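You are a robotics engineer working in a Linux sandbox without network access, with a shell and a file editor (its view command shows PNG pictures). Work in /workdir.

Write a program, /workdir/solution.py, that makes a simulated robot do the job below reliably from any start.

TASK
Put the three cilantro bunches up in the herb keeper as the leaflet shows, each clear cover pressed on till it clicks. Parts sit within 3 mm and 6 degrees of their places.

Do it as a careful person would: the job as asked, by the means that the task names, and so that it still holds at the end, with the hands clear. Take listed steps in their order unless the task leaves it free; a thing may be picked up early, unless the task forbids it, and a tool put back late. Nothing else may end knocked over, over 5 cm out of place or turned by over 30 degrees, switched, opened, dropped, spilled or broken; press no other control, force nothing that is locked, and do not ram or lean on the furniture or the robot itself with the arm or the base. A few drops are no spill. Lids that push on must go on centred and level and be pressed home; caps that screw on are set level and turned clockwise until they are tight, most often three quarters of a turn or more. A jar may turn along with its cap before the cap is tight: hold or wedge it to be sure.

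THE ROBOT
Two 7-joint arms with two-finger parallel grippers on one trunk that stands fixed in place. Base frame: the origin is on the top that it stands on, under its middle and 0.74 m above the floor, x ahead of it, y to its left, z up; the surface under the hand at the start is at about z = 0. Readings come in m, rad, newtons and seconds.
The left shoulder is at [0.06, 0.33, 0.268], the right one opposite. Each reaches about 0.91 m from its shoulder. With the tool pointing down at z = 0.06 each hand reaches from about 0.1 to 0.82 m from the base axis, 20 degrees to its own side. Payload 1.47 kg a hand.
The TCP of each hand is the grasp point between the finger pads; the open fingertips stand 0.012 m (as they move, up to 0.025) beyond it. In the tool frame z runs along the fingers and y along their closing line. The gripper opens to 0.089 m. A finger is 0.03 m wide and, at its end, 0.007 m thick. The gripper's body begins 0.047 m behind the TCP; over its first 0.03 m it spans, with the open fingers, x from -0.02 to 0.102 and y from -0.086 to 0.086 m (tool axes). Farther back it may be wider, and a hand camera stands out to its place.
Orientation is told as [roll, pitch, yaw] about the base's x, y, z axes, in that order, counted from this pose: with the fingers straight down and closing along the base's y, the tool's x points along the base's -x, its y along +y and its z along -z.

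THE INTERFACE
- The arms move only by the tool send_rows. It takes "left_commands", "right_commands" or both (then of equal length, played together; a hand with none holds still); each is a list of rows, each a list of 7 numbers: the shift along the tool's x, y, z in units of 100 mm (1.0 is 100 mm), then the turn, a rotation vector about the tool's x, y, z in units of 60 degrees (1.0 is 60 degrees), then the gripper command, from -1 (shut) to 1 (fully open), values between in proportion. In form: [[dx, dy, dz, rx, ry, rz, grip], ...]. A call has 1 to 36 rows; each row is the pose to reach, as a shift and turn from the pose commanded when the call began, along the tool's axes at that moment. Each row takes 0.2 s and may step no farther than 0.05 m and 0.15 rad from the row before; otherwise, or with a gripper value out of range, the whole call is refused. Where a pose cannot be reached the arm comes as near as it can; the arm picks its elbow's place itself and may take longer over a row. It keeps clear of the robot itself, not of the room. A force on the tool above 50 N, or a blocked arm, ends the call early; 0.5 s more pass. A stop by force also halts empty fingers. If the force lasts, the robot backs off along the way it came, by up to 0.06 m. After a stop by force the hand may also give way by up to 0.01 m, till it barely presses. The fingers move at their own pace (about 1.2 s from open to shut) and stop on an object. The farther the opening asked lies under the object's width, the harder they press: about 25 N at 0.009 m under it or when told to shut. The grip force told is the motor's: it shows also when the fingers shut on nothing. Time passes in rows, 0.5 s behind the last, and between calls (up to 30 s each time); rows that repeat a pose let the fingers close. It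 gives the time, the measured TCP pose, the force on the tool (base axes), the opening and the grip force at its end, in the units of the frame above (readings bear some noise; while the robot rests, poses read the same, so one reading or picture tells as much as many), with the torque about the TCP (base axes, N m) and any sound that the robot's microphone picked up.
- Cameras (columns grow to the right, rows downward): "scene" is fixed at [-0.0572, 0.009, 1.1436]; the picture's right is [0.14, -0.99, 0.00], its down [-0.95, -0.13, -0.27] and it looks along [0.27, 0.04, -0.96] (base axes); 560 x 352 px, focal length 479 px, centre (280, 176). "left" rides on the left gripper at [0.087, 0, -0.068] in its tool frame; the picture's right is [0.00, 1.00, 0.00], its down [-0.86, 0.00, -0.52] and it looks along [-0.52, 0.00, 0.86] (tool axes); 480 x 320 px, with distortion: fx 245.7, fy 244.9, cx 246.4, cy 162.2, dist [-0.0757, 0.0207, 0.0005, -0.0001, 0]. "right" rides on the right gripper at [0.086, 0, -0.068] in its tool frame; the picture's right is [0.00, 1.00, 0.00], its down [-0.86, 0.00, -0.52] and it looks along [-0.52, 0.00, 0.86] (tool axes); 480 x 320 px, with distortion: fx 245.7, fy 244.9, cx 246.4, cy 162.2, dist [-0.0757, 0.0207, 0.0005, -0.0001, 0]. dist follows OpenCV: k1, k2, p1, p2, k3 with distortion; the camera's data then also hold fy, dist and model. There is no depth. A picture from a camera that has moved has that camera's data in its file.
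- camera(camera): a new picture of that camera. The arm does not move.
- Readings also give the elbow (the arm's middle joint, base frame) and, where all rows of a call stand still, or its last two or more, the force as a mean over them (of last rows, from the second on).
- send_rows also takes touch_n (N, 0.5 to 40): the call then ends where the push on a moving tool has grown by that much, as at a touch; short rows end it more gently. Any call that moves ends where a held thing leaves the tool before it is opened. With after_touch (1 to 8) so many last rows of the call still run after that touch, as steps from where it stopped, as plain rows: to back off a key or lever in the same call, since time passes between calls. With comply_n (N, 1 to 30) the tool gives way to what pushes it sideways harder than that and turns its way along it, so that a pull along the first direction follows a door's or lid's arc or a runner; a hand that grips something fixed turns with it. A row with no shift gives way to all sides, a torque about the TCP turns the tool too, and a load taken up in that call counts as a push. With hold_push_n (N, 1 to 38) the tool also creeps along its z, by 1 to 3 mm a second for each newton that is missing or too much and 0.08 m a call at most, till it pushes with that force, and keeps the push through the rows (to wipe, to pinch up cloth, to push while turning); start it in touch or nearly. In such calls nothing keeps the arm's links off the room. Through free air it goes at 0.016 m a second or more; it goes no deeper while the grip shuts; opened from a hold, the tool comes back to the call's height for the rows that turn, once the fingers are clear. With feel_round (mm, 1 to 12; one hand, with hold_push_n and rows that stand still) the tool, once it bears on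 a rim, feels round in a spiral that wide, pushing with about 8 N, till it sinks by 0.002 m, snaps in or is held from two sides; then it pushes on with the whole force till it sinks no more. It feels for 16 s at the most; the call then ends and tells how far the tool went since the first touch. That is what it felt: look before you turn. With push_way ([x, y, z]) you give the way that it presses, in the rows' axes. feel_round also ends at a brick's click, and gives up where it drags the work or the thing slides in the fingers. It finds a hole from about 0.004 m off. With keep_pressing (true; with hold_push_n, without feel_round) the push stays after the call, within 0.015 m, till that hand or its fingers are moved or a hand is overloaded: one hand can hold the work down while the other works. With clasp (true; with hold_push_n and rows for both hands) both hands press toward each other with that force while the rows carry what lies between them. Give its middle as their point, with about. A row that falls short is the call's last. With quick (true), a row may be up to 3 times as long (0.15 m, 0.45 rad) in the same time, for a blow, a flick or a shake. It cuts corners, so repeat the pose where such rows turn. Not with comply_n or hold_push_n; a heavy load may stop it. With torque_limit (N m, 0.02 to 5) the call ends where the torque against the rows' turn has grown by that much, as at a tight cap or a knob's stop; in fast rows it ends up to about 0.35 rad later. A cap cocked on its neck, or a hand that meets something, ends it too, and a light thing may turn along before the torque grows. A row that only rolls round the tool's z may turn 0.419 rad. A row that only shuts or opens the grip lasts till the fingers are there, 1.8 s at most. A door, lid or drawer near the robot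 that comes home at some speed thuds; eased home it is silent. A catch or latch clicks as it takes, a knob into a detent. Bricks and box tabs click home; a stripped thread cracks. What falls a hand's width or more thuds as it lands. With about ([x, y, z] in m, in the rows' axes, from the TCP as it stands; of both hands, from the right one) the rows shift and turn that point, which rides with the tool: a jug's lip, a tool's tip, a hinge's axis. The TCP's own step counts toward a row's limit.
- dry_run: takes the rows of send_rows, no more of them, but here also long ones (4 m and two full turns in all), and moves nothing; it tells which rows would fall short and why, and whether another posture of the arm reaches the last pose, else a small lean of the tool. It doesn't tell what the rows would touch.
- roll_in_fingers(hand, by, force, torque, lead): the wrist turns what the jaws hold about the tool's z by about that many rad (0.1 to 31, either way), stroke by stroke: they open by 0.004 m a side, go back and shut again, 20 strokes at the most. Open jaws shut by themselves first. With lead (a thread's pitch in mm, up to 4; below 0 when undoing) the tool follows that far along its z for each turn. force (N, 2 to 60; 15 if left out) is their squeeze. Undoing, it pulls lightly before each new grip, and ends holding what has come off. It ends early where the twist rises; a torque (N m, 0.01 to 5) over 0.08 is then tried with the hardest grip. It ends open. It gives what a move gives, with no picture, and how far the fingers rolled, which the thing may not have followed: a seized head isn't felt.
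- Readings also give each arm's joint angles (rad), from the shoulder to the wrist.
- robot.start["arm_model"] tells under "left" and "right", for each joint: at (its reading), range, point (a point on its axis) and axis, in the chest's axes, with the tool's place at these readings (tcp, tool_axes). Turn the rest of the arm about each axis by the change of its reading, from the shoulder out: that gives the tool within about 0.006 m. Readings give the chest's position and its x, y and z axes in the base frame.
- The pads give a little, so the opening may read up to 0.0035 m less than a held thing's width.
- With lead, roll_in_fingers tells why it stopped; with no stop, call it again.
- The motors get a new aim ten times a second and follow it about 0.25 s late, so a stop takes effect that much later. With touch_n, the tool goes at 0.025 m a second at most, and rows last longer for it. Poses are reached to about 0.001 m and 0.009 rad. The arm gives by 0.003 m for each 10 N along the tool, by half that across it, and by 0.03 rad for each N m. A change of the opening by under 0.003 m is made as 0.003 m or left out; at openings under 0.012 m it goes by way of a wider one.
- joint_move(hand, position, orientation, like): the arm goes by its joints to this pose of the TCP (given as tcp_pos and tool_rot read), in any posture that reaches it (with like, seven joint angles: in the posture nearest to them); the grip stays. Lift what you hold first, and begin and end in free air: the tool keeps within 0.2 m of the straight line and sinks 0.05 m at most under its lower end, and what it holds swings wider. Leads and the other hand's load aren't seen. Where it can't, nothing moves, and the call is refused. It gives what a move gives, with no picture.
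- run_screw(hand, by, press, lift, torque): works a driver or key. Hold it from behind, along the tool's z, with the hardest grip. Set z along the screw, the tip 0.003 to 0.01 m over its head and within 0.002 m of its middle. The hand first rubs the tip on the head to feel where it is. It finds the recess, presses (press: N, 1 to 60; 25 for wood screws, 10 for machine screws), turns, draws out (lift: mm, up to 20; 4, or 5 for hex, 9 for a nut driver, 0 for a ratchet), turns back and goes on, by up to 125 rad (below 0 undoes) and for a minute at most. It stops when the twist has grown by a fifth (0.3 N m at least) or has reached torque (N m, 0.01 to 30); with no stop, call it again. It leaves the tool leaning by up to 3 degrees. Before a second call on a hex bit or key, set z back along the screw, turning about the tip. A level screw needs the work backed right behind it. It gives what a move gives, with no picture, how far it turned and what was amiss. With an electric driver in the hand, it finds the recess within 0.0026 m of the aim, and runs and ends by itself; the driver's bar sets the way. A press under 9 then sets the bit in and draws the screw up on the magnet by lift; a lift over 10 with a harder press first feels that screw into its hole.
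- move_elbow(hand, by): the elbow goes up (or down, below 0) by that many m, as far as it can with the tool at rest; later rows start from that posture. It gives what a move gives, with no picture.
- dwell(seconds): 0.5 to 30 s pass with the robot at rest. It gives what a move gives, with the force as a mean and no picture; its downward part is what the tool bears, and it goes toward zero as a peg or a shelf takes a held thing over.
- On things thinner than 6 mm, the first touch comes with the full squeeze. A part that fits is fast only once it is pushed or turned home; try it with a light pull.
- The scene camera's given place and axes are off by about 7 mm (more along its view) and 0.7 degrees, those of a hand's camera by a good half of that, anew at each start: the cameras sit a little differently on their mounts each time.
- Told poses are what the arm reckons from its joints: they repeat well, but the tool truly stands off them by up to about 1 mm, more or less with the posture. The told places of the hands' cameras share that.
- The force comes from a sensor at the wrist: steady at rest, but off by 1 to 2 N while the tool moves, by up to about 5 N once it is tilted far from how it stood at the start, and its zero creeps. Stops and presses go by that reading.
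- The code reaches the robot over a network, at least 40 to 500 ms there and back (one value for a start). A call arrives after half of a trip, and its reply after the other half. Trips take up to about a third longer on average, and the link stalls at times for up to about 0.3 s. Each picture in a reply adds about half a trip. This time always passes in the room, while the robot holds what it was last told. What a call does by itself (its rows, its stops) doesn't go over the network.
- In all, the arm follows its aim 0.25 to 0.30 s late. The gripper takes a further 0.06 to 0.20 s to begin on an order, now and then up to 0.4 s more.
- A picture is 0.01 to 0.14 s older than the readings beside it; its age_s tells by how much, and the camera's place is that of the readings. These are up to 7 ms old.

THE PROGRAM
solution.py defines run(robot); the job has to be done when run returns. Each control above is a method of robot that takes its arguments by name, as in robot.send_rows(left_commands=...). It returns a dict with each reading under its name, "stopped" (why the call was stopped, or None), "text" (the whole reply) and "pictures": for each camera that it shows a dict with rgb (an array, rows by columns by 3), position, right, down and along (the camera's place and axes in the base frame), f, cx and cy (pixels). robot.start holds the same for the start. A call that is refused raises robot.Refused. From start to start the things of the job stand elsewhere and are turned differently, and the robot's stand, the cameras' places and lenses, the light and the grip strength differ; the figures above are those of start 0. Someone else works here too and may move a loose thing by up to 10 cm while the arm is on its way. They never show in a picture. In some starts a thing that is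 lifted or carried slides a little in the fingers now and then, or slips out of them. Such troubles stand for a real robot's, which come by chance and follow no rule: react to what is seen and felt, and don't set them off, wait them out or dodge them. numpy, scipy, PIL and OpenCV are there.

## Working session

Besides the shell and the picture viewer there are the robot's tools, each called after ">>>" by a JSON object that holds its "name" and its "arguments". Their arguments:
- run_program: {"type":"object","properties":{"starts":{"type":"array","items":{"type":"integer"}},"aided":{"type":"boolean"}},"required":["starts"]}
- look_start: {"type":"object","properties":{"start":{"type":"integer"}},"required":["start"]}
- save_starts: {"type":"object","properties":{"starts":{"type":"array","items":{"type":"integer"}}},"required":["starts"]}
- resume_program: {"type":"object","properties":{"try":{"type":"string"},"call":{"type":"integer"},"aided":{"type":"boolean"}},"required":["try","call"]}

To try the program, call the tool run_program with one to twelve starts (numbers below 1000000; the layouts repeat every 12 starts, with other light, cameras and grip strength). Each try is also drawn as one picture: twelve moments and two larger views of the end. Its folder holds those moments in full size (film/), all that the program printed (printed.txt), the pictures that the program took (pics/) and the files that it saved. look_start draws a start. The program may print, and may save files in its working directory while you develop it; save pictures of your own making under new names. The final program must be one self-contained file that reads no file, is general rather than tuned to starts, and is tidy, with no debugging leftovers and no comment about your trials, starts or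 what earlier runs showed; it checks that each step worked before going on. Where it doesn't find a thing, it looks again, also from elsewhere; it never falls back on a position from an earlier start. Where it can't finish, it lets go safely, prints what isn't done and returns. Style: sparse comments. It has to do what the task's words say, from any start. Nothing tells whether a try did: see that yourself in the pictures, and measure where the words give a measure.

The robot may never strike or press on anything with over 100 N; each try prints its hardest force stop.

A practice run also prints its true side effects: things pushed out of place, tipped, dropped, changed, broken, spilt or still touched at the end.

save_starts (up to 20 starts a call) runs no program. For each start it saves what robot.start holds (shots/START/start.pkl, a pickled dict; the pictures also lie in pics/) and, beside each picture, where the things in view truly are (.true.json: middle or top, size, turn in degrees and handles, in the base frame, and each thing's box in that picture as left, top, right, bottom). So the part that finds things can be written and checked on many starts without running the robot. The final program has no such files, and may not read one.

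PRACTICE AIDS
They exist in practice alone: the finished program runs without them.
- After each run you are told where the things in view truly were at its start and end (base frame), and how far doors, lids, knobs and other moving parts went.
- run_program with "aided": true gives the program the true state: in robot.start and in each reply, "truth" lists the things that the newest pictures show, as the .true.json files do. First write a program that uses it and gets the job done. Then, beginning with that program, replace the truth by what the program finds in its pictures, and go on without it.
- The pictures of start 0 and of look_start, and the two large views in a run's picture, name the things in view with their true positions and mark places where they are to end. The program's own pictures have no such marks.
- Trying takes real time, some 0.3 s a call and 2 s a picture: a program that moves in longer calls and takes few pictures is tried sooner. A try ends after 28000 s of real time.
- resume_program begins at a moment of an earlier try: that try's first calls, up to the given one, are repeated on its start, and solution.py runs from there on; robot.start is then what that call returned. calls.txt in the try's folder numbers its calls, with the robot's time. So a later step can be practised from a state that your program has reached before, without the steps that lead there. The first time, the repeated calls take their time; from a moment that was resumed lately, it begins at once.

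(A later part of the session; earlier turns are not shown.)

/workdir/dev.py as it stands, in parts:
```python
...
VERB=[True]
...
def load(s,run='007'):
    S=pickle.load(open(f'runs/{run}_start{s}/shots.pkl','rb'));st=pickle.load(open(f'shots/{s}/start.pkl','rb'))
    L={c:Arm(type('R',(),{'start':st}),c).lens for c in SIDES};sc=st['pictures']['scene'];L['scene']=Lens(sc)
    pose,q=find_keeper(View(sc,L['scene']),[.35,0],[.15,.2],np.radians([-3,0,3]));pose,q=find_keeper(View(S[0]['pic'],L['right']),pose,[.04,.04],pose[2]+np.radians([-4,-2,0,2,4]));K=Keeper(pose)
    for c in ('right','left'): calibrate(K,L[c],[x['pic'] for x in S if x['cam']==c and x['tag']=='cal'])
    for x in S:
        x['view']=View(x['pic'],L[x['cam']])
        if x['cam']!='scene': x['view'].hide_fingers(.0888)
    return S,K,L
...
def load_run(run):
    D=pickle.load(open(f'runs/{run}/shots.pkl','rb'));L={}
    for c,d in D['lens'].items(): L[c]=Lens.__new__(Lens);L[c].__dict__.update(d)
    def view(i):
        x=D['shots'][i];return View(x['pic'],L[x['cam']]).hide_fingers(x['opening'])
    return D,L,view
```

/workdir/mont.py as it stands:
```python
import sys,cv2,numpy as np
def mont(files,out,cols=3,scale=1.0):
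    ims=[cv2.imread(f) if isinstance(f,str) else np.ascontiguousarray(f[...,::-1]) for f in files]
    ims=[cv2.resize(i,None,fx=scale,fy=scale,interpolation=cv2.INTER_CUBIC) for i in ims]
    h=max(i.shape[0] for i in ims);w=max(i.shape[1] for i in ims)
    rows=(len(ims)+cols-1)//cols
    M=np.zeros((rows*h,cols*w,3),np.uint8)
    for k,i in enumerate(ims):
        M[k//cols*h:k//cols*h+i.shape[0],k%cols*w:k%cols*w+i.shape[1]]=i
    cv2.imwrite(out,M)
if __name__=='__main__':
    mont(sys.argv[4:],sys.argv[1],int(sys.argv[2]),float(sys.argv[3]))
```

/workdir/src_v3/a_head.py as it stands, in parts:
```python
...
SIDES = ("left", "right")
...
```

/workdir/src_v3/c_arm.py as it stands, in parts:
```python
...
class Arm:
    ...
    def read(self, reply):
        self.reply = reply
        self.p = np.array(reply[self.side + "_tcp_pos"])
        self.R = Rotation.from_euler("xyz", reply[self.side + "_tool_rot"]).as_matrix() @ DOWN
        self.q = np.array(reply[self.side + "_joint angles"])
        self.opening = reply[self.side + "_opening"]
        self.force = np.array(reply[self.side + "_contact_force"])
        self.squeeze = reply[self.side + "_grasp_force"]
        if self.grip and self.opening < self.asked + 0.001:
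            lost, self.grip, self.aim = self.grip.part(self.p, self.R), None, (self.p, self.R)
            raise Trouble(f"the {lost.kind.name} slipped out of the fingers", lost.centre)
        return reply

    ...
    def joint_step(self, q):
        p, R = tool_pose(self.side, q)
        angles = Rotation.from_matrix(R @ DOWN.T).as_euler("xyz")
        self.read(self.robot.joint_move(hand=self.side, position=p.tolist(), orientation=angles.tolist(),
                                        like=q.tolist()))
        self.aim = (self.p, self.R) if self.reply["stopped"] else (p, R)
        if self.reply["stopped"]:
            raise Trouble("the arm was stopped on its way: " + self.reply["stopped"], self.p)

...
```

>>> {"name": "run_program", "arguments": {"starts": [12,13,14,15,16,17,18,19,20,21,22,23], "aided": true}}

```text
start 12: the program ran to its end; ended at 1338 s after 479 calls; force stops 0; side effects: none; picture: runs/024_start12/film.png
truly, at the start (base frame, m): keeper cup middle [0.159, 0.174, 0.035], turned -28.0 degrees; stem holder middle [0.34, 0.258, 0.028], turned 169.0 degrees; cilantro bunch middle [0.242, -0.189, 0.03], turned -90.0 degrees; keeper cup middle [0.21, 0.326, 0.039], turned -90.0 degrees; stem holder middle [0.317, 0.349, 0.028], turned 136.0 degrees; cilantro bunch middle [0.242, -0.264, 0.03], turned -90.0 degrees; keeper cup middle [0.192, 0.437, 0.039], turned 96.0 degrees; stem holder middle [0.312, 0.477, 0.023], turned 22.0 degrees; cilantro bunch middle [0.242, -0.339, 0.03], turned -90.0 degrees; clear cover middle [0.399, -0.08, 0.028], turned -125.0 degrees; clear cover middle [0.388, -0.171, 0.038], turned -177.0 degrees; clear cover middle [0.371, -0.371, 0.038], turned -159.0 degrees; glass lid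 middle [0.33, 0.83, 0.2], turned -86.0 degrees; herb keeper base middle [0.3, 0.026, 0.016], turned -90.0 degrees; herb keeper leaflet middle [0.557, 0.289, 0.133], turned -96.0 degrees; cup board middle [0.265, 0.326, 0.005], turned -90.0 degrees
truly, at the end (base frame, m): keeper cup middle [0.301, -0.059, 0.043], turned 31.0 degrees; stem holder middle [0.301, -0.058, 0.064], turned 167.0 degrees; cilantro bunch middle [0.3, -0.059, 0.09], turned 78.0 degrees; keeper cup middle [0.3, 0.111, 0.043], turned -76.0 degrees; stem holder middle [0.299, 0.025, 0.064], turned 133.0 degrees; cilantro bunch middle [0.301, 0.111, 0.09], turned 63.0 degrees; keeper cup middle [0.299, 0.026, 0.043], turned 102.0 degrees; stem holder middle [0.301, 0.11, 0.064], turned -174.0 degrees; cilantro bunch middle [0.298, 0.026, 0.09], turned 43.0 degrees; clear cover middle [0.301, -0.059, 0.118], turned 12.0 degrees; clear cover middle [0.299, 0.026, 0.118], turned 130.0 degrees; clear cover middle [0.3, 0.111, 0.118], turned 17.0 degrees; cup board middle [0.265, 0.326, 0.005], turned -90.0 degrees; herb board middle [0.295, -0.264, 0.011], turned -90.0 degrees; herb keeper leaflet middle [0.557, 0.289, 0.133], turned -96.0 degrees
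truly, parts that move: top right island unit drawer slides from 0 (shut) to 475 (open) mm: 0 at the start, 0 to 0 on the way, 0 at the end
Done: all three covers clicked.

start 13: the program ran to its end; ended at 20 s after 14 calls; force stops 0; side effects: none; picture: runs/024_start13/film.png
truly, at the start (base frame, m): stem holder middle [0.325, 0.099, 0.028], turned 97.0 degrees; cilantro bunch middle [0.3, -0.298, 0.03], turned -90.0 degrees; keeper cup middle [0.26, 0.216, 0.039], turned -93.0 degrees; stem holder middle [0.396, 0.175, 0.028], turned -18.0 degrees; cilantro bunch middle [0.3, -0.373, 0.03], turned -90.0 degrees; keeper cup middle [0.217, 0.319, 0.039], turned 131.0 degrees; stem holder middle [0.414, 0.277, 0.028], turned -21.0 degrees; cilantro bunch middle [0.3, -0.448, 0.03], turned -90.0 degrees; clear cover middle [0.408, -0.287, 0.038], turned 163.0 degrees; clear cover middle [0.45, -0.164, 0.028], turned 89.0 degrees; clear cover middle [0.448, -0.503, 0.037], turned 177.0 degrees; herb keeper base middle [0.35, -0.074, 0.016], turned -90.0 degrees; herb keeper leaflet middle [0.603, 0.149, 0.133], turned -82.0 degrees; cup board middle [0.315, 0.213, 0.005], turned -93.0 degrees; herb board middle [0.353, -0.373, 0.011], turned -90.0 degrees; glass lid middle [0.38, 0.73, 0.2], turned -86.0 degrees
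truly, at the end (base frame, m): stem holder middle [0.325, 0.099, 0.028], turned 97.0 degrees; cilantro bunch middle [0.3, -0.298, 0.03], turned -90.0 degrees; keeper cup middle [0.26, 0.216, 0.039], turned -93.0 degrees; stem holder middle [0.396, 0.175, 0.028], turned -18.0 degrees; cilantro bunch middle [0.3, -0.373, 0.03], turned -90.0 degrees; keeper cup middle [0.217, 0.319, 0.039], turned 131.0 degrees; stem holder middle [0.414, 0.277, 0.028], turned -21.0 degrees; cilantro bunch middle [0.3, -0.448, 0.03], turned -90.0 degrees; clear cover middle [0.408, -0.287, 0.038], turned 163.0 degrees; clear cover middle [0.45, -0.164, 0.028], turned 89.0 degrees; clear cover middle [0.448, -0.503, 0.037], turned 177.0 degrees; herb board middle [0.353, -0.373, 0.011], turned -90.0 degrees; cup board middle [0.315, 0.213, 0.005], turned -93.0 degrees
Stopped: the keeper base was not seen clearly
Not done: place 1 has no cup; place 2 has no cup; place 3 has no cup

start 14: the simulator could not run this start; take another

start 15: the program ran to its end; ended at 1222 s after 448 calls; force stops 0; side effects: none; picture: runs/024_start15/film.png
truly, at the start (base frame, m): keeper cup middle [0.211, 0.153, 0.039], turned 24.0 degrees; stem holder middle [0.338, 0.185, 0.028], turned -122.0 degrees; cilantro bunch middle [0.292, -0.289, 0.03], turned -90.0 degrees; keeper cup middle [0.248, 0.253, 0.039], turned -76.0 degrees; stem holder middle [0.414, 0.255, 0.028], turned -92.0 degrees; cilantro bunch middle [0.292, -0.364, 0.03], turned -90.0 degrees; keeper cup middle [0.27, 0.33, 0.039], turned -94.0 degrees; stem holder middle [0.428, 0.321, 0.028], turned -3.0 degrees; cilantro bunch middle [0.292, -0.439, 0.03], turned -90.0 degrees;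 clear cover middle [0.25, -0.175, 0.028], turned 46.0 degrees; clear cover middle [0.445, -0.231, 0.037], turned 145.0 degrees; clear cover middle [0.42, -0.462, 0.038], turned -54.0 degrees; herb keeper leaflet middle [0.619, 0.103, 0.133], turned -84.0 degrees; herb keeper base middle [0.35, -0.074, 0.016], turned -90.0 degrees; cup board middle [0.319, 0.237, 0.005], turned -94.0 degrees
truly, at the end (base frame, m): keeper cup middle [0.351, -0.074, 0.043], turned 34.0 degrees; stem holder middle [0.35, -0.159, 0.064], turned -119.0 degrees; cilantro bunch middle [0.351, -0.073, 0.09], turned 45.0 degrees; keeper cup middle [0.349, 0.012, 0.043], turned -56.0 degrees; stem holder middle [0.352, -0.075, 0.064], turned -105.0 degrees; cilantro bunch middle [0.351, -0.161, 0.09], turned 32.0 degrees; keeper cup middle [0.35, -0.159, 0.043], turned -117.0 degrees; stem holder middle [0.349, 0.011, 0.064], turned -2.0 degrees; cilantro bunch middle [0.348, 0.012, 0.09], turned 27.0 degrees; clear cover middle [0.35, -0.159, 0.118], turned -74.0 degrees; clear cover middle [0.351, -0.074, 0.118], turned 12.0 degrees; clear cover middle [0.349, 0.012, 0.118], turned -49.0 degrees; herb board middle [0.345, -0.364, 0.011], turned -90.0 degrees; cup board middle [0.319, 0.237, 0.005], turned -94.0 degrees
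Done: all three covers clicked.

start 16: the program ran to its end; ended at 1240 s after 392 calls; force stops 0; side effects: none; picture: runs/024_start16/film.png
truly, at the start (base frame, m): keeper cup middle [0.193, 0.099, 0.035], turned -99.0 degrees; stem holder middle [0.413, 0.129, 0.028], turned 25.0 degrees; cilantro bunch middle [0.285, -0.311, 0.03], turned -85.0 degrees; keeper cup middle [0.26, 0.226, 0.039], turned -90.0 degrees; stem holder middle [0.339, 0.329, 0.028], turned -13.0 degrees; cilantro bunch middle [0.291, -0.386, 0.03], turned -85.0 degrees; keeper cup middle [0.227, 0.312, 0.039], turned 134.0 degrees; stem holder middle [0.436, 0.336, 0.023], turned 54.0 degrees; cilantro bunch middle [0.298, -0.461, 0.03], turned -85.0 degrees; clear cover middle [0.413, -0.286, 0.038], turned 57.0 degrees; clear cover middle [0.469, -0.366, 0.038], turned -166.0 degrees; clear cover middle [0.484, -0.48, 0.038], turned -43.0 degrees; herb keeper leaflet middle [0.584, 0.059, 0.133], turned -91.0 degrees; herb keeper base middle [0.35, -0.074, 0.016], turned -90.0 degrees; cup board middle [0.315, 0.226, 0.005], turned -90.0 degrees; herb board middle [0.344, -0.381, 0.011], turned -85.0 degrees
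truly, at the end (base frame, m): keeper cup middle [0.351, -0.074, 0.043], turned -109.0 degrees; stem holder middle [0.35, -0.158, 0.064], turned 27.0 degrees; cilantro bunch middle [0.35, -0.074, 0.09], turned 45.0 degrees; keeper cup middle [0.35, -0.158, 0.043], turned -120.0 degrees; stem holder middle [0.351, -0.074, 0.064], turned -21.0 degrees; cilantro bunch middle [0.35, 0.013, 0.09], turned 48.0 degrees; keeper cup middle [0.35, 0.012, 0.043], turned 124.0 degrees; stem holder middle [0.35, 0.012, 0.064], turned 42.0 degrees; cilantro bunch middle [0.35, -0.157, 0.09], turned 14.0 degrees; clear cover middle [0.351, -0.074, 0.118], turned 53.0 degrees; clear cover middle [0.35, 0.012, 0.118], turned 59.0 degrees; clear cover middle [0.35, -0.158, 0.118], turned -34.0 degrees; herb board middle [0.344, -0.382, 0.011], turned -85.0 degrees; cup board middle [0.315, 0.226, 0.005], turned -90.0 degrees
Done: all three covers clicked.

start 17: the program ran to its end; ended at 1304 s after 444 calls; force stops 0; side effects: none; picture: runs/024_start17/film.png
truly, at the start (base frame, m): keeper cup middle [0.231, 0.113, 0.039], turned 112.0 degrees; stem holder middle [0.313, 0.107, 0.028], turned -21.0 degrees; cilantro bunch middle [0.242, -0.289, 0.03], turned -90.0 degrees; keeper cup middle [0.19, 0.233, 0.039], turned 111.0 degrees; stem holder middle [0.289, 0.25, 0.028], turned 82.0 degrees; cilantro bunch middle [0.242, -0.364, 0.03], turned -90.0 degrees; keeper cup middle [0.224, 0.349, 0.039], turned 42.0 degrees; stem holder middle [0.363, 0.256, 0.028], turned -91.0 degrees; cilantro bunch middle [0.242, -0.439, 0.03], turned -90.0 degrees; clear cover middle [0.2, -0.191, 0.033], turned 149.0 degrees; clear cover middle [0.416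, -0.17, 0.028], turned -62.0 degrees; clear cover middle [0.382, -0.509, 0.035], turned -134.0 degrees; herb keeper leaflet middle [0.542, 0.205, 0.133], turned -83.0 degrees; glass lid middle [0.33, 0.73, 0.2], turned -86.0 degrees; ladle middle [0.575, 0.67, 0.204], turned 94.0 degrees; herb keeper base middle [0.3, -0.074, 0.016], turned -90.0 degrees
truly, at the end (base frame, m): keeper cup middle [0.3, -0.074, 0.043], turned 112.0 degrees; stem holder middle [0.301, 0.011, 0.064], turned -14.0 degrees; cilantro bunch middle [0.301, -0.159, 0.09], turned 46.0 degrees; keeper cup middle [0.3, 0.011, 0.043], turned 157.0 degrees; stem holder middle [0.301, -0.074, 0.064], turned 72.0 degrees; cilantro bunch middle [0.301, -0.075, 0.09], turned 39.0 degrees; keeper cup middle [0.3, -0.159, 0.043], turned 40.0 degrees; stem holder middle [0.3, -0.159, 0.064], turned -104.0 degrees; cilantro bunch middle [0.298, 0.011, 0.09], turned 50.0 degrees; clear cover middle [0.3, -0.074, 0.118], turned 32.0 degrees; clear cover middle [0.3, 0.012, 0.118], turned -109.0 degrees; clear cover middle [0.3, -0.159, 0.118], turned -40.0 degrees; herb board middle [0.295, -0.364, 0.011], turned -90.0 degrees; cup board middle [0.268, 0.228, 0.005], turned -87.0 degrees
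solution.py:1482: UserWarning: Gimbal lock detected. Setting third angle to zero since it is not possible to uniquely determine all angles.
  if way is not None and all(arm.joint_line(step) for step in way):
Done: all three covers clicked.

start 18: the program ran to its end; ended at 1456 s after 485 calls; force stops 0; side effects: none; picture: runs/024_start18/film.png
truly, at the start (base frame, m): keeper cup middle [0.307, 0.216, 0.039], turned 57.0 degrees; stem holder middle [0.338, 0.139, 0.028], turned -4.0 degrees; cilantro bunch middle [0.296, -0.321, 0.03], turned -92.0 degrees; keeper cup middle [0.156, 0.215, 0.026], turned 99.0 degrees; stem holder middle [0.416, 0.105, 0.028], turned 79.0 degrees; cilantro bunch middle [0.293, -0.396, 0.03], turned -92.0 degrees; keeper cup middle [0.233, 0.421, 0.026], turned -148.0 degrees; stem holder middle [0.395, 0.308, 0.028], turned 35.0 degrees; cilantro bunch middle [0.29, -0.471, 0.03], turned -92.0 degrees; clear cover middle [0.458, -0.285, 0.038], turned -169.0 degrees; clear cover middle [0.48, -0.41, 0.038], turned 173.0 degrees; herb keeper base middle [0.35, -0.074, 0.016], turned -90.0 degrees; herb keeper leaflet middle [0.584, 0.059, 0.133], turned -95.0 degrees; cup board middle [0.315, 0.226, 0.005], turned -90.0 degrees
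truly, at the end (base frame, m): keeper cup middle [0.35, -0.158, 0.043], turned 35.0 degrees; stem holder middle [0.351, -0.075, 0.064], turned -4.0 degrees; cilantro bunch middle [0.349, -0.075, 0.09], turned 30.0 degrees; keeper cup middle [0.35, -0.074, 0.043], turned -111.0 degrees; stem holder middle [0.351, -0.157, 0.064], turned 77.0 degrees; cilantro bunch middle [0.35, -0.158, 0.09], turned 16.0 degrees; keeper cup middle [0.354, 0.007, 0.05], turned 138.0 degrees; stem holder middle [0.358, 0.002, 0.07], turned 50.0 degrees; cilantro bunch middle [0.364, -0.004, 0.095], turned 58.0 degrees; clear cover middle [0.367, -0.008, 0.123], turned 173.0 degrees; clear cover middle [0.581, -0.37, 0.056], turned -170.0 degrees; clear cover middle [0.421, -0.479, 0.037], turned 0.0 degrees; herb board middle [0.346, -0.398, 0.011], turned -92.0 degrees; cup board middle [0.315, 0.226, 0.005], turned -90.0 degrees
truly, parts that move: top right island unit drawer slides from 0 (shut) to 475 (open) mm: 0 at the start, 0 to 0 on the way, 0 at the end; second right island unit drawer slides from 0 (shut) to 475 (open) mm: 0 at the start, 0 to 0 on the way, 0 at the end
EXC <run_path>.Abort: troubles

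start 19: the simulator could not run this start; take another

start 20: the program ran to its end; ended at 1317 s after 456 calls; force stops 0; side effects: none; picture: runs/024_start20/film.png
truly, at the start (base frame, m): keeper cup middle [0.24, 0.031, 0.026], turned 177.0 degrees; stem holder middle [0.36, 0.105, 0.028], turned 98.0 degrees; cilantro bunch middle [0.292, -0.289, 0.03], turned -90.0 degrees; keeper cup middle [0.222, 0.238, 0.039], turned 63.0 degrees; stem holder middle [0.385, 0.212, 0.028], turned -14.0 degrees; cilantro bunch middle [0.292, -0.364, 0.03], turned -90.0 degrees; keeper cup middle [0.266, 0.422, 0.026], turned -41.0 degrees; stem holder middle [0.427, 0.357, 0.024], turned 91.0 degrees; cilantro bunch middle [0.292, -0.439, 0.03], turned -90.0 degrees; clear cover middle [0.496, -0.14, 0.028], turned 52.0 degrees; clear cover middle [0.432, -0.352, 0.038], turned 166.0 degrees; clear cover middle [0.45, -0.454, 0.066], turned -90.0 degrees; herb keeper leaflet middle [0.601, 0.198, 0.133], turned -78.0 degrees; herb keeper base middle [0.35, -0.074, 0.016], turned -90.0 degrees; cup board middle [0.309, 0.222, 0.005], turned -93.0 degrees; glass lid middle [0.38, 0.73, 0.2], turned -86.0 degrees
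truly, at the end (base frame, m): keeper cup middle [0.351, -0.074, 0.043], turned -164.0 degrees; stem holder middle [0.352, -0.073, 0.064], turned 106.0 degrees; cilantro bunch middle [0.352, 0.01, 0.09], turned 64.0 degrees; keeper cup middle [0.351, -0.159, 0.043], turned 43.0 degrees; stem holder middle [0.351, -0.159, 0.064], turned -13.0 degrees; cilantro bunch middle [0.353, -0.074, 0.09], turned 45.0 degrees; keeper cup middle [0.35, 0.012, 0.043], turned 63.0 degrees; stem holder middle [0.351, 0.011, 0.064], turned -176.0 degrees; cilantro bunch middle [0.35, -0.158, 0.09], turned 61.0 degrees; clear cover middle [0.351, -0.159, 0.118], turned 95.0 degrees; clear cover middle [0.351, -0.074, 0.118], turned 102.0 degrees; clear cover middle [0.35, 0.012, 0.118], turned -96.0 degrees; herb board middle [0.345, -0.364, 0.011], turned -90.0 degrees; cup board middle [0.309, 0.222, 0.005], turned -93.0 degrees
truly, parts that move: top right island unit drawer slides from 0 (shut) to 475 (open) mm: 0 at the start, 0 to 0 on the way, 0 at the end
Done: all three covers clicked.

start 21: the simulator could not run this start; take another

start 22: the simulator could not run this start; take another

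start 23: the program ran to its end; ended at 1236 s after 386 calls; force stops 0; side effects: none; picture: runs/024_start23/film.png
truly, at the start (base frame, m): keeper cup middle [0.272, 0.11, 0.039], turned 11.0 degrees; stem holder middle [0.389, 0.108, 0.028], turned -59.0 degrees; cilantro bunch middle [0.292, -0.289, 0.03], turned -90.0 degrees; keeper cup middle [0.217, 0.192, 0.039], turned -110.0 degrees; stem holder middle [0.373, 0.376, 0.024], turned 22.0 degrees; cilantro bunch middle [0.292, -0.364, 0.03], turned -90.0 degrees; keeper cup middle [0.26, 0.416, 0.026], turned 167.0 degrees; stem holder middle [0.345, 0.295, 0.028], turned 89.0 degrees; cilantro bunch middle [0.292, -0.439, 0.03], turned -90.0 degrees; clear cover middle [0.465, -0.262, 0.038], turned 147.0 degrees; clear cover middle [0.438, -0.382, 0.038], turned -174.0 degrees; clear cover middle [0.472, -0.479, 0.038], turned -45.0 degrees; glass lid middle [0.38, 0.73, 0.2], turned -86.0 degrees; herb keeper base middle [0.35, -0.074, 0.016], turned -90.0 degrees; ladle middle [0.625, 0.67, 0.204], turned 94.0 degrees; herb keeper leaflet middle [0.608, 0.129, 0.133], turned -83.0 degrees
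truly, at the end (base frame, m): keeper cup middle [0.351, -0.159, 0.043], turned 32.0 degrees; stem holder middle [0.35, -0.074, 0.064], turned -77.0 degrees; cilantro bunch middle [0.292, -0.289, 0.03], turned -90.0 degrees; keeper cup middle [0.35, -0.073, 0.043], turned -81.0 degrees; stem holder middle [0.351, -0.16, 0.064], turned -81.0 degrees; cilantro bunch middle [0.347, 0.014, 0.09], turned 30.0 degrees; keeper cup middle [0.35, 0.011, 0.043], turned 26.0 degrees; stem holder middle [0.35, 0.011, 0.064], turned 90.0 degrees; cilantro bunch middle [0.292, -0.439, 0.03], turned -90.0 degrees; clear cover middle [0.461, -0.259, 0.038], turned 145.0 degrees; clear cover middle [0.627, -0.413, 0.028], turned 53.0 degrees; clear cover middle [0.563, -0.334, 0.056], turned 111.0 degrees; herb board middle [0.345, -0.364, 0.011], turned -90.0 degrees; cup board middle [0.319, 0.229, 0.005], turned -91.0 degrees
truly, parts that move: top right island unit drawer slides from 0 (shut) to 475 (open) mm: 0 at the start, 0 to 0 on the way, 0 at the end; second right island unit drawer slides from 0 (shut) to 475 (open) mm: 0 at the start, 0 to 0 on the way, 0 at the end
EXC <run_path>.Abort: troubles
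```

```bash
cd /workdir; ls runs | grep 024; cat runs/024_start13/log.txt | cut -c1-200; for s in 12 15 16 17 18 20 23; do echo "== $s"; grep -n "TROUBLE\|STOP\|hardest\|no watcher\|lay down\|^end\|^top\|^pressed\|down again\|MOVED\|on leaves" runs/024_start$s/log.txt | cut -c1-130 | head -40; done
```

```text
024_start12
024_start13
024_start14
024_start15
024_start16
024_start17
024_start18
024_start19
024_start20
024_start21
024_start22
024_start23
keeper [0.21, 0.164, 0.9425] 0.5842
room [0.6086, 0.1529, 0.1471] 0.3851 [0.386, -0.614]
travel left 1 miss 0.0078 t 3.2
travel right 1 miss 0.0105 t 5.2
  pic 0 call 3
travel right 2 miss 0.0056 t 8.3
  pic 1 call 6
travel right 2 miss 0.0264 t 12.7
  pic 2 call 9
travel right 1 miss 0.007 t 14.5
  pic 3 call 11
keeper [0.2, 0.3, 1.3] 0.3372
calibrate [0.2, 0.3, 1.2, -0.0, -0.0, -0.0, -0.0, -0.0, -0.0, 0.0, -0.0] 0.3907
travel right 1 miss 0.0071 t 20.4
end cpu 3.3694 t 20.4
== 12
85:  MOVED call 71 send_rows keeper cup [0.3, -0.059, 0.043] 0
123:  MOVED call 102 send_rows keeper cup [0.299, 0.027, 0.043] 0
125:down again [-1.2, 1.0, -1.7] [0.4, -2.6, 7.3]
151:  MOVED call 135 send_rows keeper cup [0.3, 0.112, 0.044] 2
384:  MOVED call 344 send_rows clear cover [0.396, -0.273, 0.038] 90
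385:  MOVED call 344 send_rows clear cover [0.366, -0.373, 0.038] 90
387:  MOVED call 345 joint_move clear cover [0.396, -0.275, 0.038] 90
451:  MOVED call 394 send_rows keeper cup [0.3, 0.11, 0.043] 0
508:  MOVED call 450 send_rows clear cover [0.397, -0.08, 0.028] 90
524:  STOP call 460 send_rows stopped in row 3 (right hand): it sank and bears again, or is held from two sides; the commanded pos
526:down again [1.4, 2.5, 1.9] [0.0, 0.6, -0.4]
532:end cpu 238.8595 t 1338.1
== 15
89:  MOVED call 66 send_rows keeper cup [0.35, -0.159, 0.043] 0
116:  MOVED call 86 send_rows keeper cup [0.35, -0.074, 0.043] 1
157:  MOVED call 122 send_rows keeper cup [0.35, 0.012, 0.044] 3
186:down again [1.5, -0.7, -2.2] [-1.9, -0.1, 8.1]
444:  MOVED call 359 send_rows keeper cup [0.349, 0.011, 0.043] 0
520:end cpu 214.9024 t 1221.9
== 16
89:  MOVED call 67 send_rows keeper cup [0.351, -0.159, 0.043] 0
116:  MOVED call 87 send_rows keeper cup [0.351, -0.074, 0.043] 0
144:  MOVED call 110 send_rows keeper cup [0.35, 0.01, 0.043] 0
236:  MOVED call 188 send_rows clear cover [0.412, -0.284, 0.038] 90
237:  MOVED call 188 send_rows clear cover [0.456, -0.371, 0.038] 90
239:  MOVED call 189 send_rows clear cover [0.404, -0.231, 0.033] 94
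240:  MOVED call 189 send_rows clear cover [0.424, -0.382, 0.038] 90
244:lay down [0.5275, -0.273, 0.028] [1.0, 0.0, 0.0]
245:  MOVED call 193 send_rows clear cover [0.58, -0.273, 0.029] 91
246:  MOVED call 195 send_rows clear cover [0.58, -0.275, 0.028] 90
313:  MOVED call 242 send_rows cilantro bunch [0.285, -0.313, 0.029] 90
400:  MOVED call 317 send_rows keeper cup [0.351, 0.012, 0.043] 0
473:end cpu 207.9485 t 1240.0
== 17
102:  MOVED call 77 send_rows keeper cup [0.301, -0.159, 0.044] 2
129:  MOVED call 98 send_rows keeper cup [0.3, -0.074, 0.043] 0
170:  MOVED call 134 send_rows keeper cup [0.301, 0.011, 0.043] 0
282:  MOVED call 222 send_rows clear cover [0.38, -0.508, 0.035] 99
428:  MOVED call 338 send_rows clear cover [0.411, -0.172, 0.027] 90
429:  MOVED call 339 send_rows clear cover [0.413, -0.171, 0.027] 90
446:down again [-0.4, 0.0, 2.9] [0.2, 0.6, 0.5]
474:  MOVED call 385 send_rows clear cover [0.202, -0.191, 0.033] 84
493:  STOP call 400 send_rows stopped in row 3 (right hand): it sank and bears again, or is held from two sides; the commanded pos
495:down again [0.0, 1.8, 1.2] [-0.2, 0.0, -0.1]
521:  MOVED call 426 send_rows keeper cup [0.3, -0.16, 0.043] 0
528:end cpu 229.6285 t 1304.1
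== 18
87:  MOVED call 60 send_rows keeper cup [0.351, -0.16, 0.043] 0
117:  MOVED call 87 send_rows keeper cup [0.154, 0.216, 0.026] 85
122:no watcher
129:  MOVED call 95 send_rows keeper cup [0.35, -0.074, 0.043] 0
154:lay down [0.28, 0.25, 0.038] [1.0, 0.0, 0.0]
155:  MOVED call 118 send_rows keeper cup [0.279, 0.25, 0.038] 91
156:  MOVED call 119 send_rows keeper cup [0.276, 0.243, 0.036] 85
157:  MOVED call 120 send_rows keeper cup [0.275, 0.238, 0.036] 85
188:  MOVED call 146 send_rows keeper cup [0.351, 0.011, 0.043] 0
291:  MOVED call 236 send_rows clear cover [0.455, -0.285, 0.038] 90
293:  MOVED call 237 send_rows clear cover [0.452, -0.284, 0.038] 89
294:  MOVED call 237 send_rows clear cover [0.421, -0.479, 0.037] 90
297:lay down [0.58, -0.37, 0.0035] [0.0, 0.0, 1.0]
366:  MOVED call 286 send_rows keeper cup [0.349, 0.011, 0.043] 0
488:  MOVED call 378 send_rows keeper cup [0.35, -0.158, 0.043] 0
547:TROUBLE no cover can be reached [0.4204, -0.5313, 0.0371]
559:TROUBLE no cover can be reached [0.4209, -0.5314, 0.0366]
571:TROUBLE no cover can be reached [0.4206, -0.5312, 0.0369]
583:TROUBLE no cover can be reached [0.4207, -0.5314, 0.0361]
595:TROUBLE no cover can be reached [0.4204, -0.5314, 0.0362]
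607:TROUBLE no cover can be reached [0.4207, -0.5313, 0.0362]
619:TROUBLE no cover can be reached [0.4207, -0.5314, 0.0364]
643:    log("TROUBLE", trouble, trouble.near)
646:    if NT[0]>MAXTROUBLE: raise Abort('troubles')
650:end cpu 661.4064 t 1456.4
== 20
91:  MOVED call 67 send_rows keeper cup [0.35, -0.159, 0.043] 0
136:  MOVED call 100 send_rows keeper cup [0.35, -0.074, 0.043] 0
155:lay down [0.2, 0.01, 0.028] [1.0, 0.0, 0.0]
156:  MOVED call 121 send_rows keeper cup [0.2, 0.009, 0.028] 91
157:  MOVED call 122 send_rows keeper cup [0.199, 0.003, 0.026] 85
175:  MOVED call 140 send_rows keeper cup [0.229, 0.005, 0.029] 0
176:  STOP call 140 send_rows stopped in row 8 (left hand): the held thing left the tool; the commanded pose is now the measured o
177:TROUBLE the cup slipped out of the fingers [0.1989, 0.0029, 0.1135]
206:  MOVED call 163 send_rows keeper cup [0.35, 0.011, 0.043] 0
352:  MOVED call 273 send_rows clear cover [0.441, -0.304, 0.038] 90
473:top cover [1.1, 0.2, 1.5]
477:pressed [3.7, 1.5, 0.0]
511:  STOP call 401 send_rows stopped in row 3 (right hand): it sank and bears again, or is held from two sides; the commanded pos
513:down again [6.1, -0.1, 0.1] [-0.4, -0.9, 2.3]
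552:top cover [0.3, 0.2, 1.5]
556:pressed [2.1, 1.6, 0.1]
558:end cpu 252.3473 t 1317.4
== 23
85:  MOVED call 63 send_rows keeper cup [0.351, -0.159, 0.043] 0
122:  MOVED call 91 send_rows keeper cup [0.35, -0.074, 0.043] 1
150:lay down [0.28, 0.17, 0.038] [1.0, 0.0, 0.0]
151:  MOVED call 119 send_rows keeper cup [0.28, 0.17, 0.039] 93
152:  MOVED call 120 send_rows keeper cup [0.276, 0.163, 0.036] 86
183:  MOVED call 148 send_rows keeper cup [0.35, 0.012, 0.043] 0
238:  STOP call 192 send_rows stopped in row 3 (left hand): it sank and bears again, or is held from two sides; the commanded pose
240:down again [-5.2, -0.1, -2.7] [-0.5, 0.0, 1.2]
304:  MOVED call 242 send_rows clear cover [0.461, -0.259, 0.038] 90
305:  MOVED call 242 send_rows clear cover [0.432, -0.382, 0.038] 90
307:  MOVED call 243 send_rows clear cover [0.393, -0.384, 0.038] 90
310:lay down [0.58, -0.35, 0.0035] [0.0, 0.0, 1.0]
415:lay down [0.58, -0.35, 0.0035] [0.0, 0.0, 1.0]
429:  MOVED call 327 joint_move clear cover [0.627, -0.413, 0.028] 90
431:TROUBLE no bunch can be reached [0.2817, -0.4394, 0.0315]
443:TROUBLE no bunch can be reached [0.2812, -0.4392, 0.0303]
455:TROUBLE no bunch can be reached [0.2822, -0.4393, 0.0285]
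467:TROUBLE no bunch can be reached [0.2815, -0.4391, 0.0287]
479:TROUBLE no bunch can be reached [0.282, -0.4388, 0.0294]
491:TROUBLE no bunch can be reached [0.2811, -0.4393, 0.0288]
503:TROUBLE no bunch can be reached [0.2816, -0.4388, 0.0305]
527:    log("TROUBLE", trouble, trouble.near)
530:    if NT[0]>MAXTROUBLE: raise Abort('troubles')
534:end cpu 384.8089 t 1236.4
```

```bash
cd /workdir && ls -la runs/024_start14 runs/024_start21 | head -20; tail -3 runs/024_start{14,19,21,22}/log.txt 2>/dev/null | cut -c1-150; cat > t.py <<'E'
exec(open('dev.py').read())
D,L,view=load_run('024_start13')
mont([D['start'][c]['rgb'] for c in ('scene','left','right')]+[D['shots'][0]['pic']['rgb']],'v/a.png',2,1.2)
E
python3 t.py; head -2 runs/024_start{12,15,16,17,18,20,23}/log.txt runs/019_*/log.txt | grep -v "^$" | paste - - - | cut -c1-170
```

```text
runs/024_start14:
total 128
drwxr-xr-x  4 agent agent  4096 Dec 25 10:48 .
drwxr-xr-x 55 agent agent  4096 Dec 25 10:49 ..
drwxr-xr-x  2 agent agent 12288 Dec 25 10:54 .link
-rw-r--r--  1 agent agent  7127 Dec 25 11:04 log.txt
drwxr-xr-x  2 agent agent  4096 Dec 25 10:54 pics
-rw-r--r--  1 agent agent     0 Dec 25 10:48 printed.txt
-rw-r--r--  1 agent agent 98211 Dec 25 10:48 solution.py

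runs/024_start21:
total 172
drwxr-xr-x  4 agent agent  4096 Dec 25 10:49 .
drwxr-xr-x 55 agent agent  4096 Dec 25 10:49 ..
drwxr-xr-x  2 agent agent 20480 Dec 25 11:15 .link
-rw-r--r--  1 agent agent 23166 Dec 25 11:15 log.txt
drwxr-xr-x  2 agent agent 12288 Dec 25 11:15 pics
-rw-r--r--  1 agent agent   208 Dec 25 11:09 printed.txt
-rw-r--r--  1 agent agent 98211 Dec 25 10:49 solution.py
==> runs/024_start12/log.txt <==	keeper [0.306, 0.036, 0.1047] 0.5984	room [0.5628, 0.2879, -0.1111] 0.4244 [0.491, -0.485]
==> runs/024_start15/log.txt <==	keeper [0.346, -0.084, 0.0] 0.9307	room [0.6248, 0.109, 0.0974] 0.3338 [0.449, -0.605]
==> runs/024_start16/log.txt <==	keeper [0.354, -0.08, 0.0] 0.9009	room [0.5839, 0.0585, -0.0235] 0.4143 [0.449, -0.605]
==> runs/024_start17/log.txt <==	keeper [0.302, -0.072, 0.0] 0.9264	room [0.5463, 0.2079, 0.1351] 0.4434 [0.452, -0.593]
==> runs/024_start18/log.txt <==	keeper [0.358, -0.072, 0.0] 0.9473	room [0.5912, 0.0565, -0.085] 0.3608 [0.452, -0.596]
==> runs/024_start20/log.txt <==	keeper [0.354, -0.064, 0.0] 0.9317	room [0.6065, 0.2073, 0.2175] 0.3954 [0.455, -0.581]
==> runs/024_start23/log.txt <==	keeper [0.354, -0.092, 0.0] 0.9627	room [0.6165, 0.1246, 0.125] 0.3399 [0.434, -0.62]
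==> runs/019_start0/log.txt <==	keeper [0.302, 0.032, 0.0] 0.9317	room [0.5599, 0.2885, -0.0971] 0.3796 [0.551, -0.485]
==> runs/019_start10/log.txt <==	keeper [0.346, -0.068, 0.0] 0.9265	room [0.6138, 0.0821, -0.2121] 0.4152 [0.455, -0.587]
==> runs/019_start11/log.txt <==	keeper [0.362, -0.072, 0.0] 0.9072	room [0.6114, 0.1305, 0.1369] 0.4644 [0.452, -0.599]
==> runs/019_start3/log.txt <==	keeper [0.35, -0.08, 0.0] 0.9495	room [0.6302, 0.102, 0.1127] 0.3398 [0.446, -0.602]
==> runs/019_start4/log.txt <==	keeper [0.354, -0.052, 0.0] 0.9474	room [0.5893, 0.0601, -0.0255] 0.2952 [0.452, -0.569]
==> runs/019_start6/log.txt <==	keeper [0.354, -0.064, 0.0] 0.9665	room [0.5929, 0.0605, -0.0785] 0.4285 [0.455, -0.587]
==> runs/019_start8/log.txt <==	keeper [0.354, -0.072, 0.0] 0.9379	room [0.6117, 0.2026, 0.2114] 0.3646 [0.452, -0.593]
==> runs/019_start9/log.txt <==	keeper [0.334, -0.068, 0.0] 0.923	room [0.6072, 0.1565, 0.148] 0.2622 [0.455, -0.5]
```

View /workdir/v/a.png

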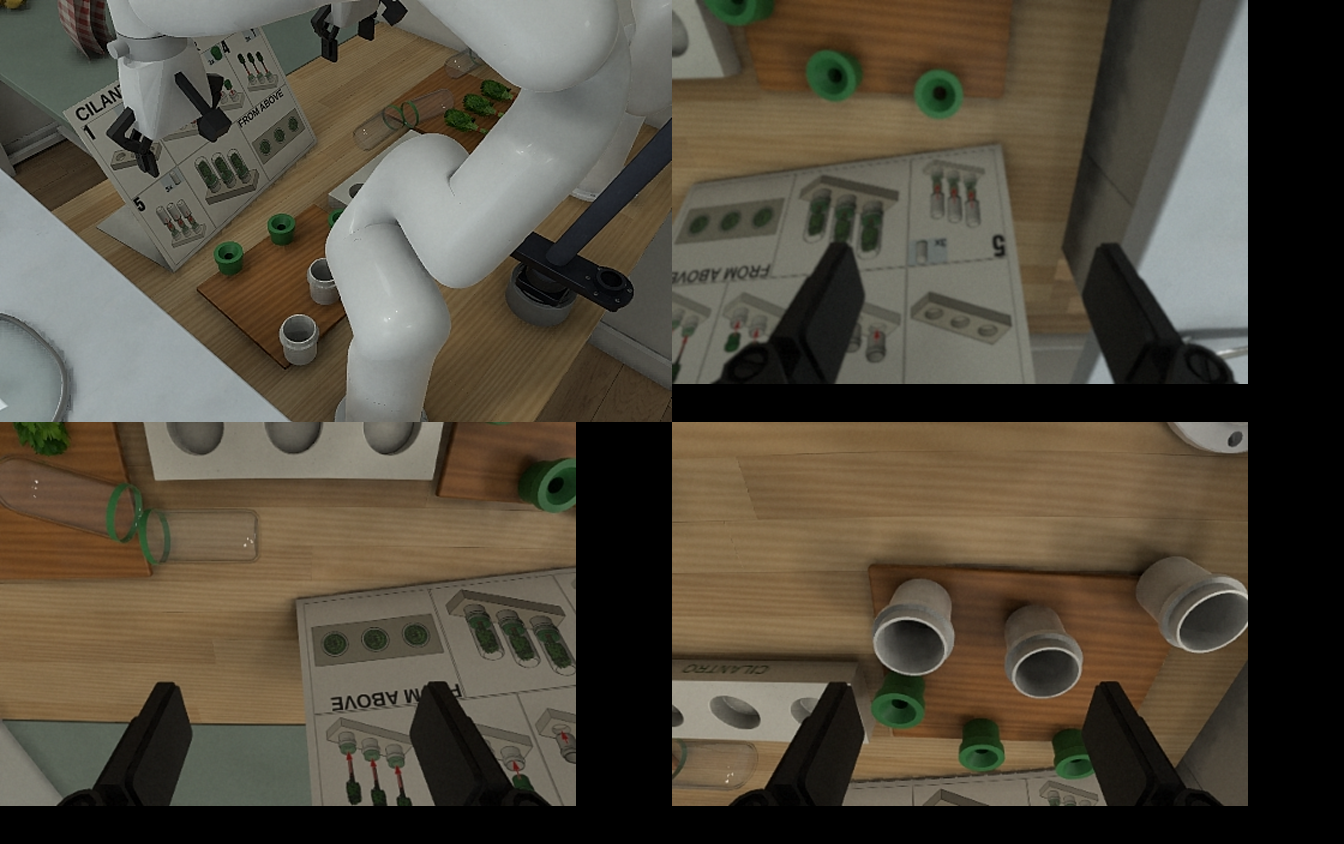

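```bash
cd /workdir && for s in 14 19 21 22; do echo == $s; tail -n 3 runs/024_start$s/log.txt | cut -c1-150; cat runs/024_start$s/printed.txt | cut -c1-200; ls -la --time-style=full-iso runs/024_start$s/log.txt | cut -c30-70; grep -c . runs/024_start$s/log.txt; done; free -g | head -2; nproc; ps aux --sort=-%mem | head -5 | cut -c1-150
```

```text
== 14
  pic 34 call 116
travel left 1 miss 0.0273 t 277.0
  pic 35 call 118
 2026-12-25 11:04:28.249119768 +0000 runs
141
== 19
confirm cover [0.448, -0.3765, 0.0154] [0.0058, -0.0127, 0.9999] 2 met 0.6158 0.4298
loose co(436,-465,13|2|0.58) bu(293,-355,29|90|0.60) bu(299,-280,29|92|0.59) co(532,-235,28|88|0.62) co(448,-376,15|1|0.62) cpu 151
  snap 10
0 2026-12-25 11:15:09.041119768 +0000 run
506
== 21
confirm cover [0.3751, -0.2652, 0.038] [0.9939, -0.1098, 0.0099] 3 met 0.8002 0.8268
loose bu(284,-455,29|90|0.83) co(429,-308,37|90|0.72) bu(289,-305,29|91|0.70) co(375,-265,38|89|0.80) co(375,-265,38|89|0.80) cpu 154
  snap 8
solution.py:1482: UserWarning: Gimbal lock detected. Setting third angle to zero since it is not possible to uniquely determine all angles.
  if way is not None and all(arm.joint_line(step) for step in way):
6 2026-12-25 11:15:20.301119768 +0000 run
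419
== 22
   TRUE before cup [0.269, 0.395, 0.026] tilt 85 est-true [0.3, -0.5, 0.7] 84.1
at part [0.6945, -0.209, 0.284] [0.5, 0.2, 0.6]
shut 0.0469 27.4 [0.1, 0.2, 0.9]
 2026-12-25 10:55:46.253119768 +0000 runs
172
               total        used        free      shared  buff/cache   available
Mem:               3           0           3           0           0           3
2
USER       PID %CPU %MEM    VSZ   RSS TTY      STAT START   TIME COMMAND
root         1  0.4  0.2  63068 11904 ?        S<Ll 06:00   1:29 /process_api --firecracker-init --addr 0.0.0.0:2024 --max-ws-buffer-size 32768 --bloc
agent    22800  0.0  0.1   7112  4208 ?        R    11:42   0:00 ps aux --sort=-%mem
agent      440  0.0  0.0   6216  3732 ?        Ss   06:00   0:00 bash /dev/fd/3
```

>>> {"name": "save_starts", "arguments": {"starts": [100,101,102,103,104,105,106,107,108,109,110,111,112,113,114,115,116,117,118,119]}}

```text
shots/100: start.pkl, pics/000_scene.true.json, pics/000_right.true.json, pics/000_left.true.json
shots/101: start.pkl, pics/000_scene.true.json, pics/000_right.true.json, pics/000_left.true.json
shots/102: start.pkl, pics/000_scene.true.json, pics/000_right.true.json, pics/000_left.true.json
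shots/103: start.pkl, pics/000_scene.true.json, pics/000_right.true.json, pics/000_left.true.json
shots/104: start.pkl, pics/000_scene.true.json, pics/000_right.true.json, pics/000_left.true.json
shots/105: start.pkl, pics/000_scene.true.json, pics/000_right.true.json, pics/000_left.true.json
shots/106: start.pkl, pics/000_scene.true.json, pics/000_right.true.json, pics/000_left.true.json
shots/107: start.pkl, pics/000_scene.true.json, pics/000_right.true.json, pics/000_left.true.json
shots/108: start.pkl, pics/000_scene.true.json, pics/000_right.true.json, pics/000_left.true.json
shots/109: start.pkl, pics/000_scene.true.json, pics/000_right.true.json, pics/000_left.true.json
shots/110: start.pkl, pics/000_scene.true.json, pics/000_right.true.json, pics/000_left.true.json
shots/111: start.pkl, pics/000_scene.true.json, pics/000_right.true.json, pics/000_left.true.json
shots/112: start.pkl, pics/000_scene.true.json, pics/000_right.true.json, pics/000_left.true.json
shots/113: start.pkl, pics/000_scene.true.json, pics/000_right.true.json, pics/000_left.true.json
shots/114: start.pkl, pics/000_scene.true.json, pics/000_right.true.json, pics/000_left.true.json
shots/115: start.pkl, pics/000_scene.true.json, pics/000_right.true.json, pics/000_left.true.json
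shots/116: start.pkl, pics/000_scene.true.json, pics/000_right.true.json, pics/000_left.true.json
shots/117: start.pkl, pics/000_scene.true.json, pics/000_right.true.json, pics/000_left.true.json
shots/118: start.pkl, pics/000_scene.true.json, pics/000_right.true.json, pics/000_left.true.json
shots/119: start.pkl, pics/000_scene.true.json, pics/000_right.true.json, pics/000_left.true.json
```

>>> {"name": "save_starts", "arguments": {"starts": [120,121,122,123,124,125,126,127,128,129,130,131,132,133,134,135,136,137,138,139]}}

```text
shots/120: start.pkl, pics/000_scene.true.json, pics/000_right.true.json, pics/000_left.true.json
shots/121: start.pkl, pics/000_scene.true.json, pics/000_right.true.json, pics/000_left.true.json
shots/122: start.pkl, pics/000_scene.true.json, pics/000_right.true.json, pics/000_left.true.json
shots/123: start.pkl, pics/000_scene.true.json, pics/000_right.true.json, pics/000_left.true.json
shots/124: start.pkl, pics/000_scene.true.json, pics/000_right.true.json, pics/000_left.true.json
shots/125: start.pkl, pics/000_scene.true.json, pics/000_right.true.json, pics/000_left.true.json
shots/126: start.pkl, pics/000_scene.true.json, pics/000_right.true.json, pics/000_left.true.json
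shots/127: start.pkl, pics/000_scene.true.json, pics/000_right.true.json, pics/000_left.true.json
shots/128: start.pkl, pics/000_scene.true.json, pics/000_right.true.json, pics/000_left.true.json
shots/129: start.pkl, pics/000_scene.true.json, pics/000_right.true.json, pics/000_left.true.json
shots/130: start.pkl, pics/000_scene.true.json, pics/000_right.true.json, pics/000_left.true.json
shots/131: start.pkl, pics/000_scene.true.json, pics/000_right.true.json, pics/000_left.true.json
shots/132: start.pkl, pics/000_scene.true.json, pics/000_right.true.json, pics/000_left.true.json
shots/133: start.pkl, pics/000_scene.true.json, pics/000_right.true.json, pics/000_left.true.json
shots/134: start.pkl, pics/000_scene.true.json, pics/000_right.true.json, pics/000_left.true.json
shots/135: start.pkl, pics/000_scene.true.json, pics/000_right.true.json, pics/000_left.true.json
shots/136: start.pkl, pics/000_scene.true.json, pics/000_right.true.json, pics/000_left.true.json
shots/137: start.pkl, pics/000_scene.true.json, pics/000_right.true.json, pics/000_left.true.json
shots/138: start.pkl, pics/000_scene.true.json, pics/000_right.true.json, pics/000_left.true.json
shots/139: start.pkl, pics/000_scene.true.json, pics/000_right.true.json, pics/000_left.true.json
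```

>>> {"name": "save_starts", "arguments": {"starts": [140,141,142,143,144,145,146,147,148,149,150,151,152,153,154,155,156,157,12,13]}}

```text
shots/140: start.pkl, pics/000_scene.true.json, pics/000_right.true.json, pics/000_left.true.json
shots/141: start.pkl, pics/000_scene.true.json, pics/000_right.true.json, pics/000_left.true.json
shots/142: start.pkl, pics/000_scene.true.json, pics/000_right.true.json, pics/000_left.true.json
shots/143: start.pkl, pics/000_scene.true.json, pics/000_right.true.json, pics/000_left.true.json
shots/144: start.pkl, pics/000_scene.true.json, pics/000_right.true.json, pics/000_left.true.json
shots/145: start.pkl, pics/000_scene.true.json, pics/000_right.true.json, pics/000_left.true.json
shots/146: start.pkl, pics/000_scene.true.json, pics/000_right.true.json, pics/000_left.true.json
shots/147: start.pkl, pics/000_scene.true.json, pics/000_right.true.json, pics/000_left.true.json
shots/148: start.pkl, pics/000_scene.true.json, pics/000_right.true.json, pics/000_left.true.json
shots/149: start.pkl, pics/000_scene.true.json, pics/000_right.true.json, pics/000_left.true.json
shots/150: start.pkl, pics/000_scene.true.json, pics/000_right.true.json, pics/000_left.true.json
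shots/151: start.pkl, pics/000_scene.true.json, pics/000_right.true.json, pics/000_left.true.json
shots/152: start.pkl, pics/000_scene.true.json, pics/000_right.true.json, pics/000_left.true.json
shots/153: start.pkl, pics/000_scene.true.json, pics/000_right.true.json, pics/000_left.true.json
shots/154: start.pkl, pics/000_scene.true.json, pics/000_right.true.json, pics/000_left.true.json
shots/155: start.pkl, pics/000_scene.true.json, pics/000_right.true.json, pics/000_left.true.json
shots/156: start.pkl, pics/000_scene.true.json, pics/000_right.true.json, pics/000_left.true.json
shots/157: start.pkl, pics/000_scene.true.json, pics/000_right.true.json, pics/000_left.true.json
shots/12: start.pkl, pics/000_scene.true.json, pics/000_right.true.json, pics/000_left.true.json
shots/13: start.pkl, pics/000_scene.true.json, pics/000_right.true.json, pics/000_left.true.json
```

```bash
cd /workdir; cat > t.py <<'E'
exec(open('dev.py').read())
VERB[0]=False
S=[12,13]+list(range(100,158));ims=[]
for s in S:
    st=pickle.load(open(f'shots/{s}/start.pkl','rb'));p=st['pictures']['scene']
    ims.append(cv2.resize(p['rgb'],(280,176),interpolation=cv2.INTER_AREA));cv2.putText(ims[-1],str(s),(3,14),0,.5,(255,255,0),1)
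P=np.array([[*pickle.load(open(f'shots/{s}/start.pkl','rb'))['pictures']['scene']['position']] for s in S]);print(P.min(0),P.max(0));print(np.round(P[np.argsort(P[:,2])[:10]],2))
A=np.array([[*pickle.load(open(f'shots/{s}/start.pkl','rb'))[c+'_tcp_pos']] for s in S for c in SIDES]).reshape(-1,6);print(A.min(0),A.max(0))
C=np.array([pickle.load(open(f'shots/{s}/start.pkl','rb'))['chest position'] for s in S]);print(C.min(0),C.max(0))
mont(ims[:36],'v/a.png',6,1)
E
python3 t.py
```

```text
[-0.448  -0.1665  0.4852] [0.2291 1.2974 1.4893]
[[ 0.17  0.98  0.49]
 [-0.05  0.81  0.52]
 [-0.04  0.82  0.53]
 [ 0.01  0.76  0.59]
 [ 0.16  0.78  0.67]
 [-0.02  0.82  0.68]
 [ 0.08  0.88  0.69]
 [ 0.23  0.76  0.71]
 [ 0.11  0.82  0.73]
 [-0.11  0.62  0.74]]
[ 0.2903  0.1917  0.2549  0.374  -0.1393  0.2487] [0.4991 0.658  0.3573 0.6157 0.0766 0.3572]
[-0.0002 -0.0002  0.2678] [0.0002 0.0003 0.2682]
```

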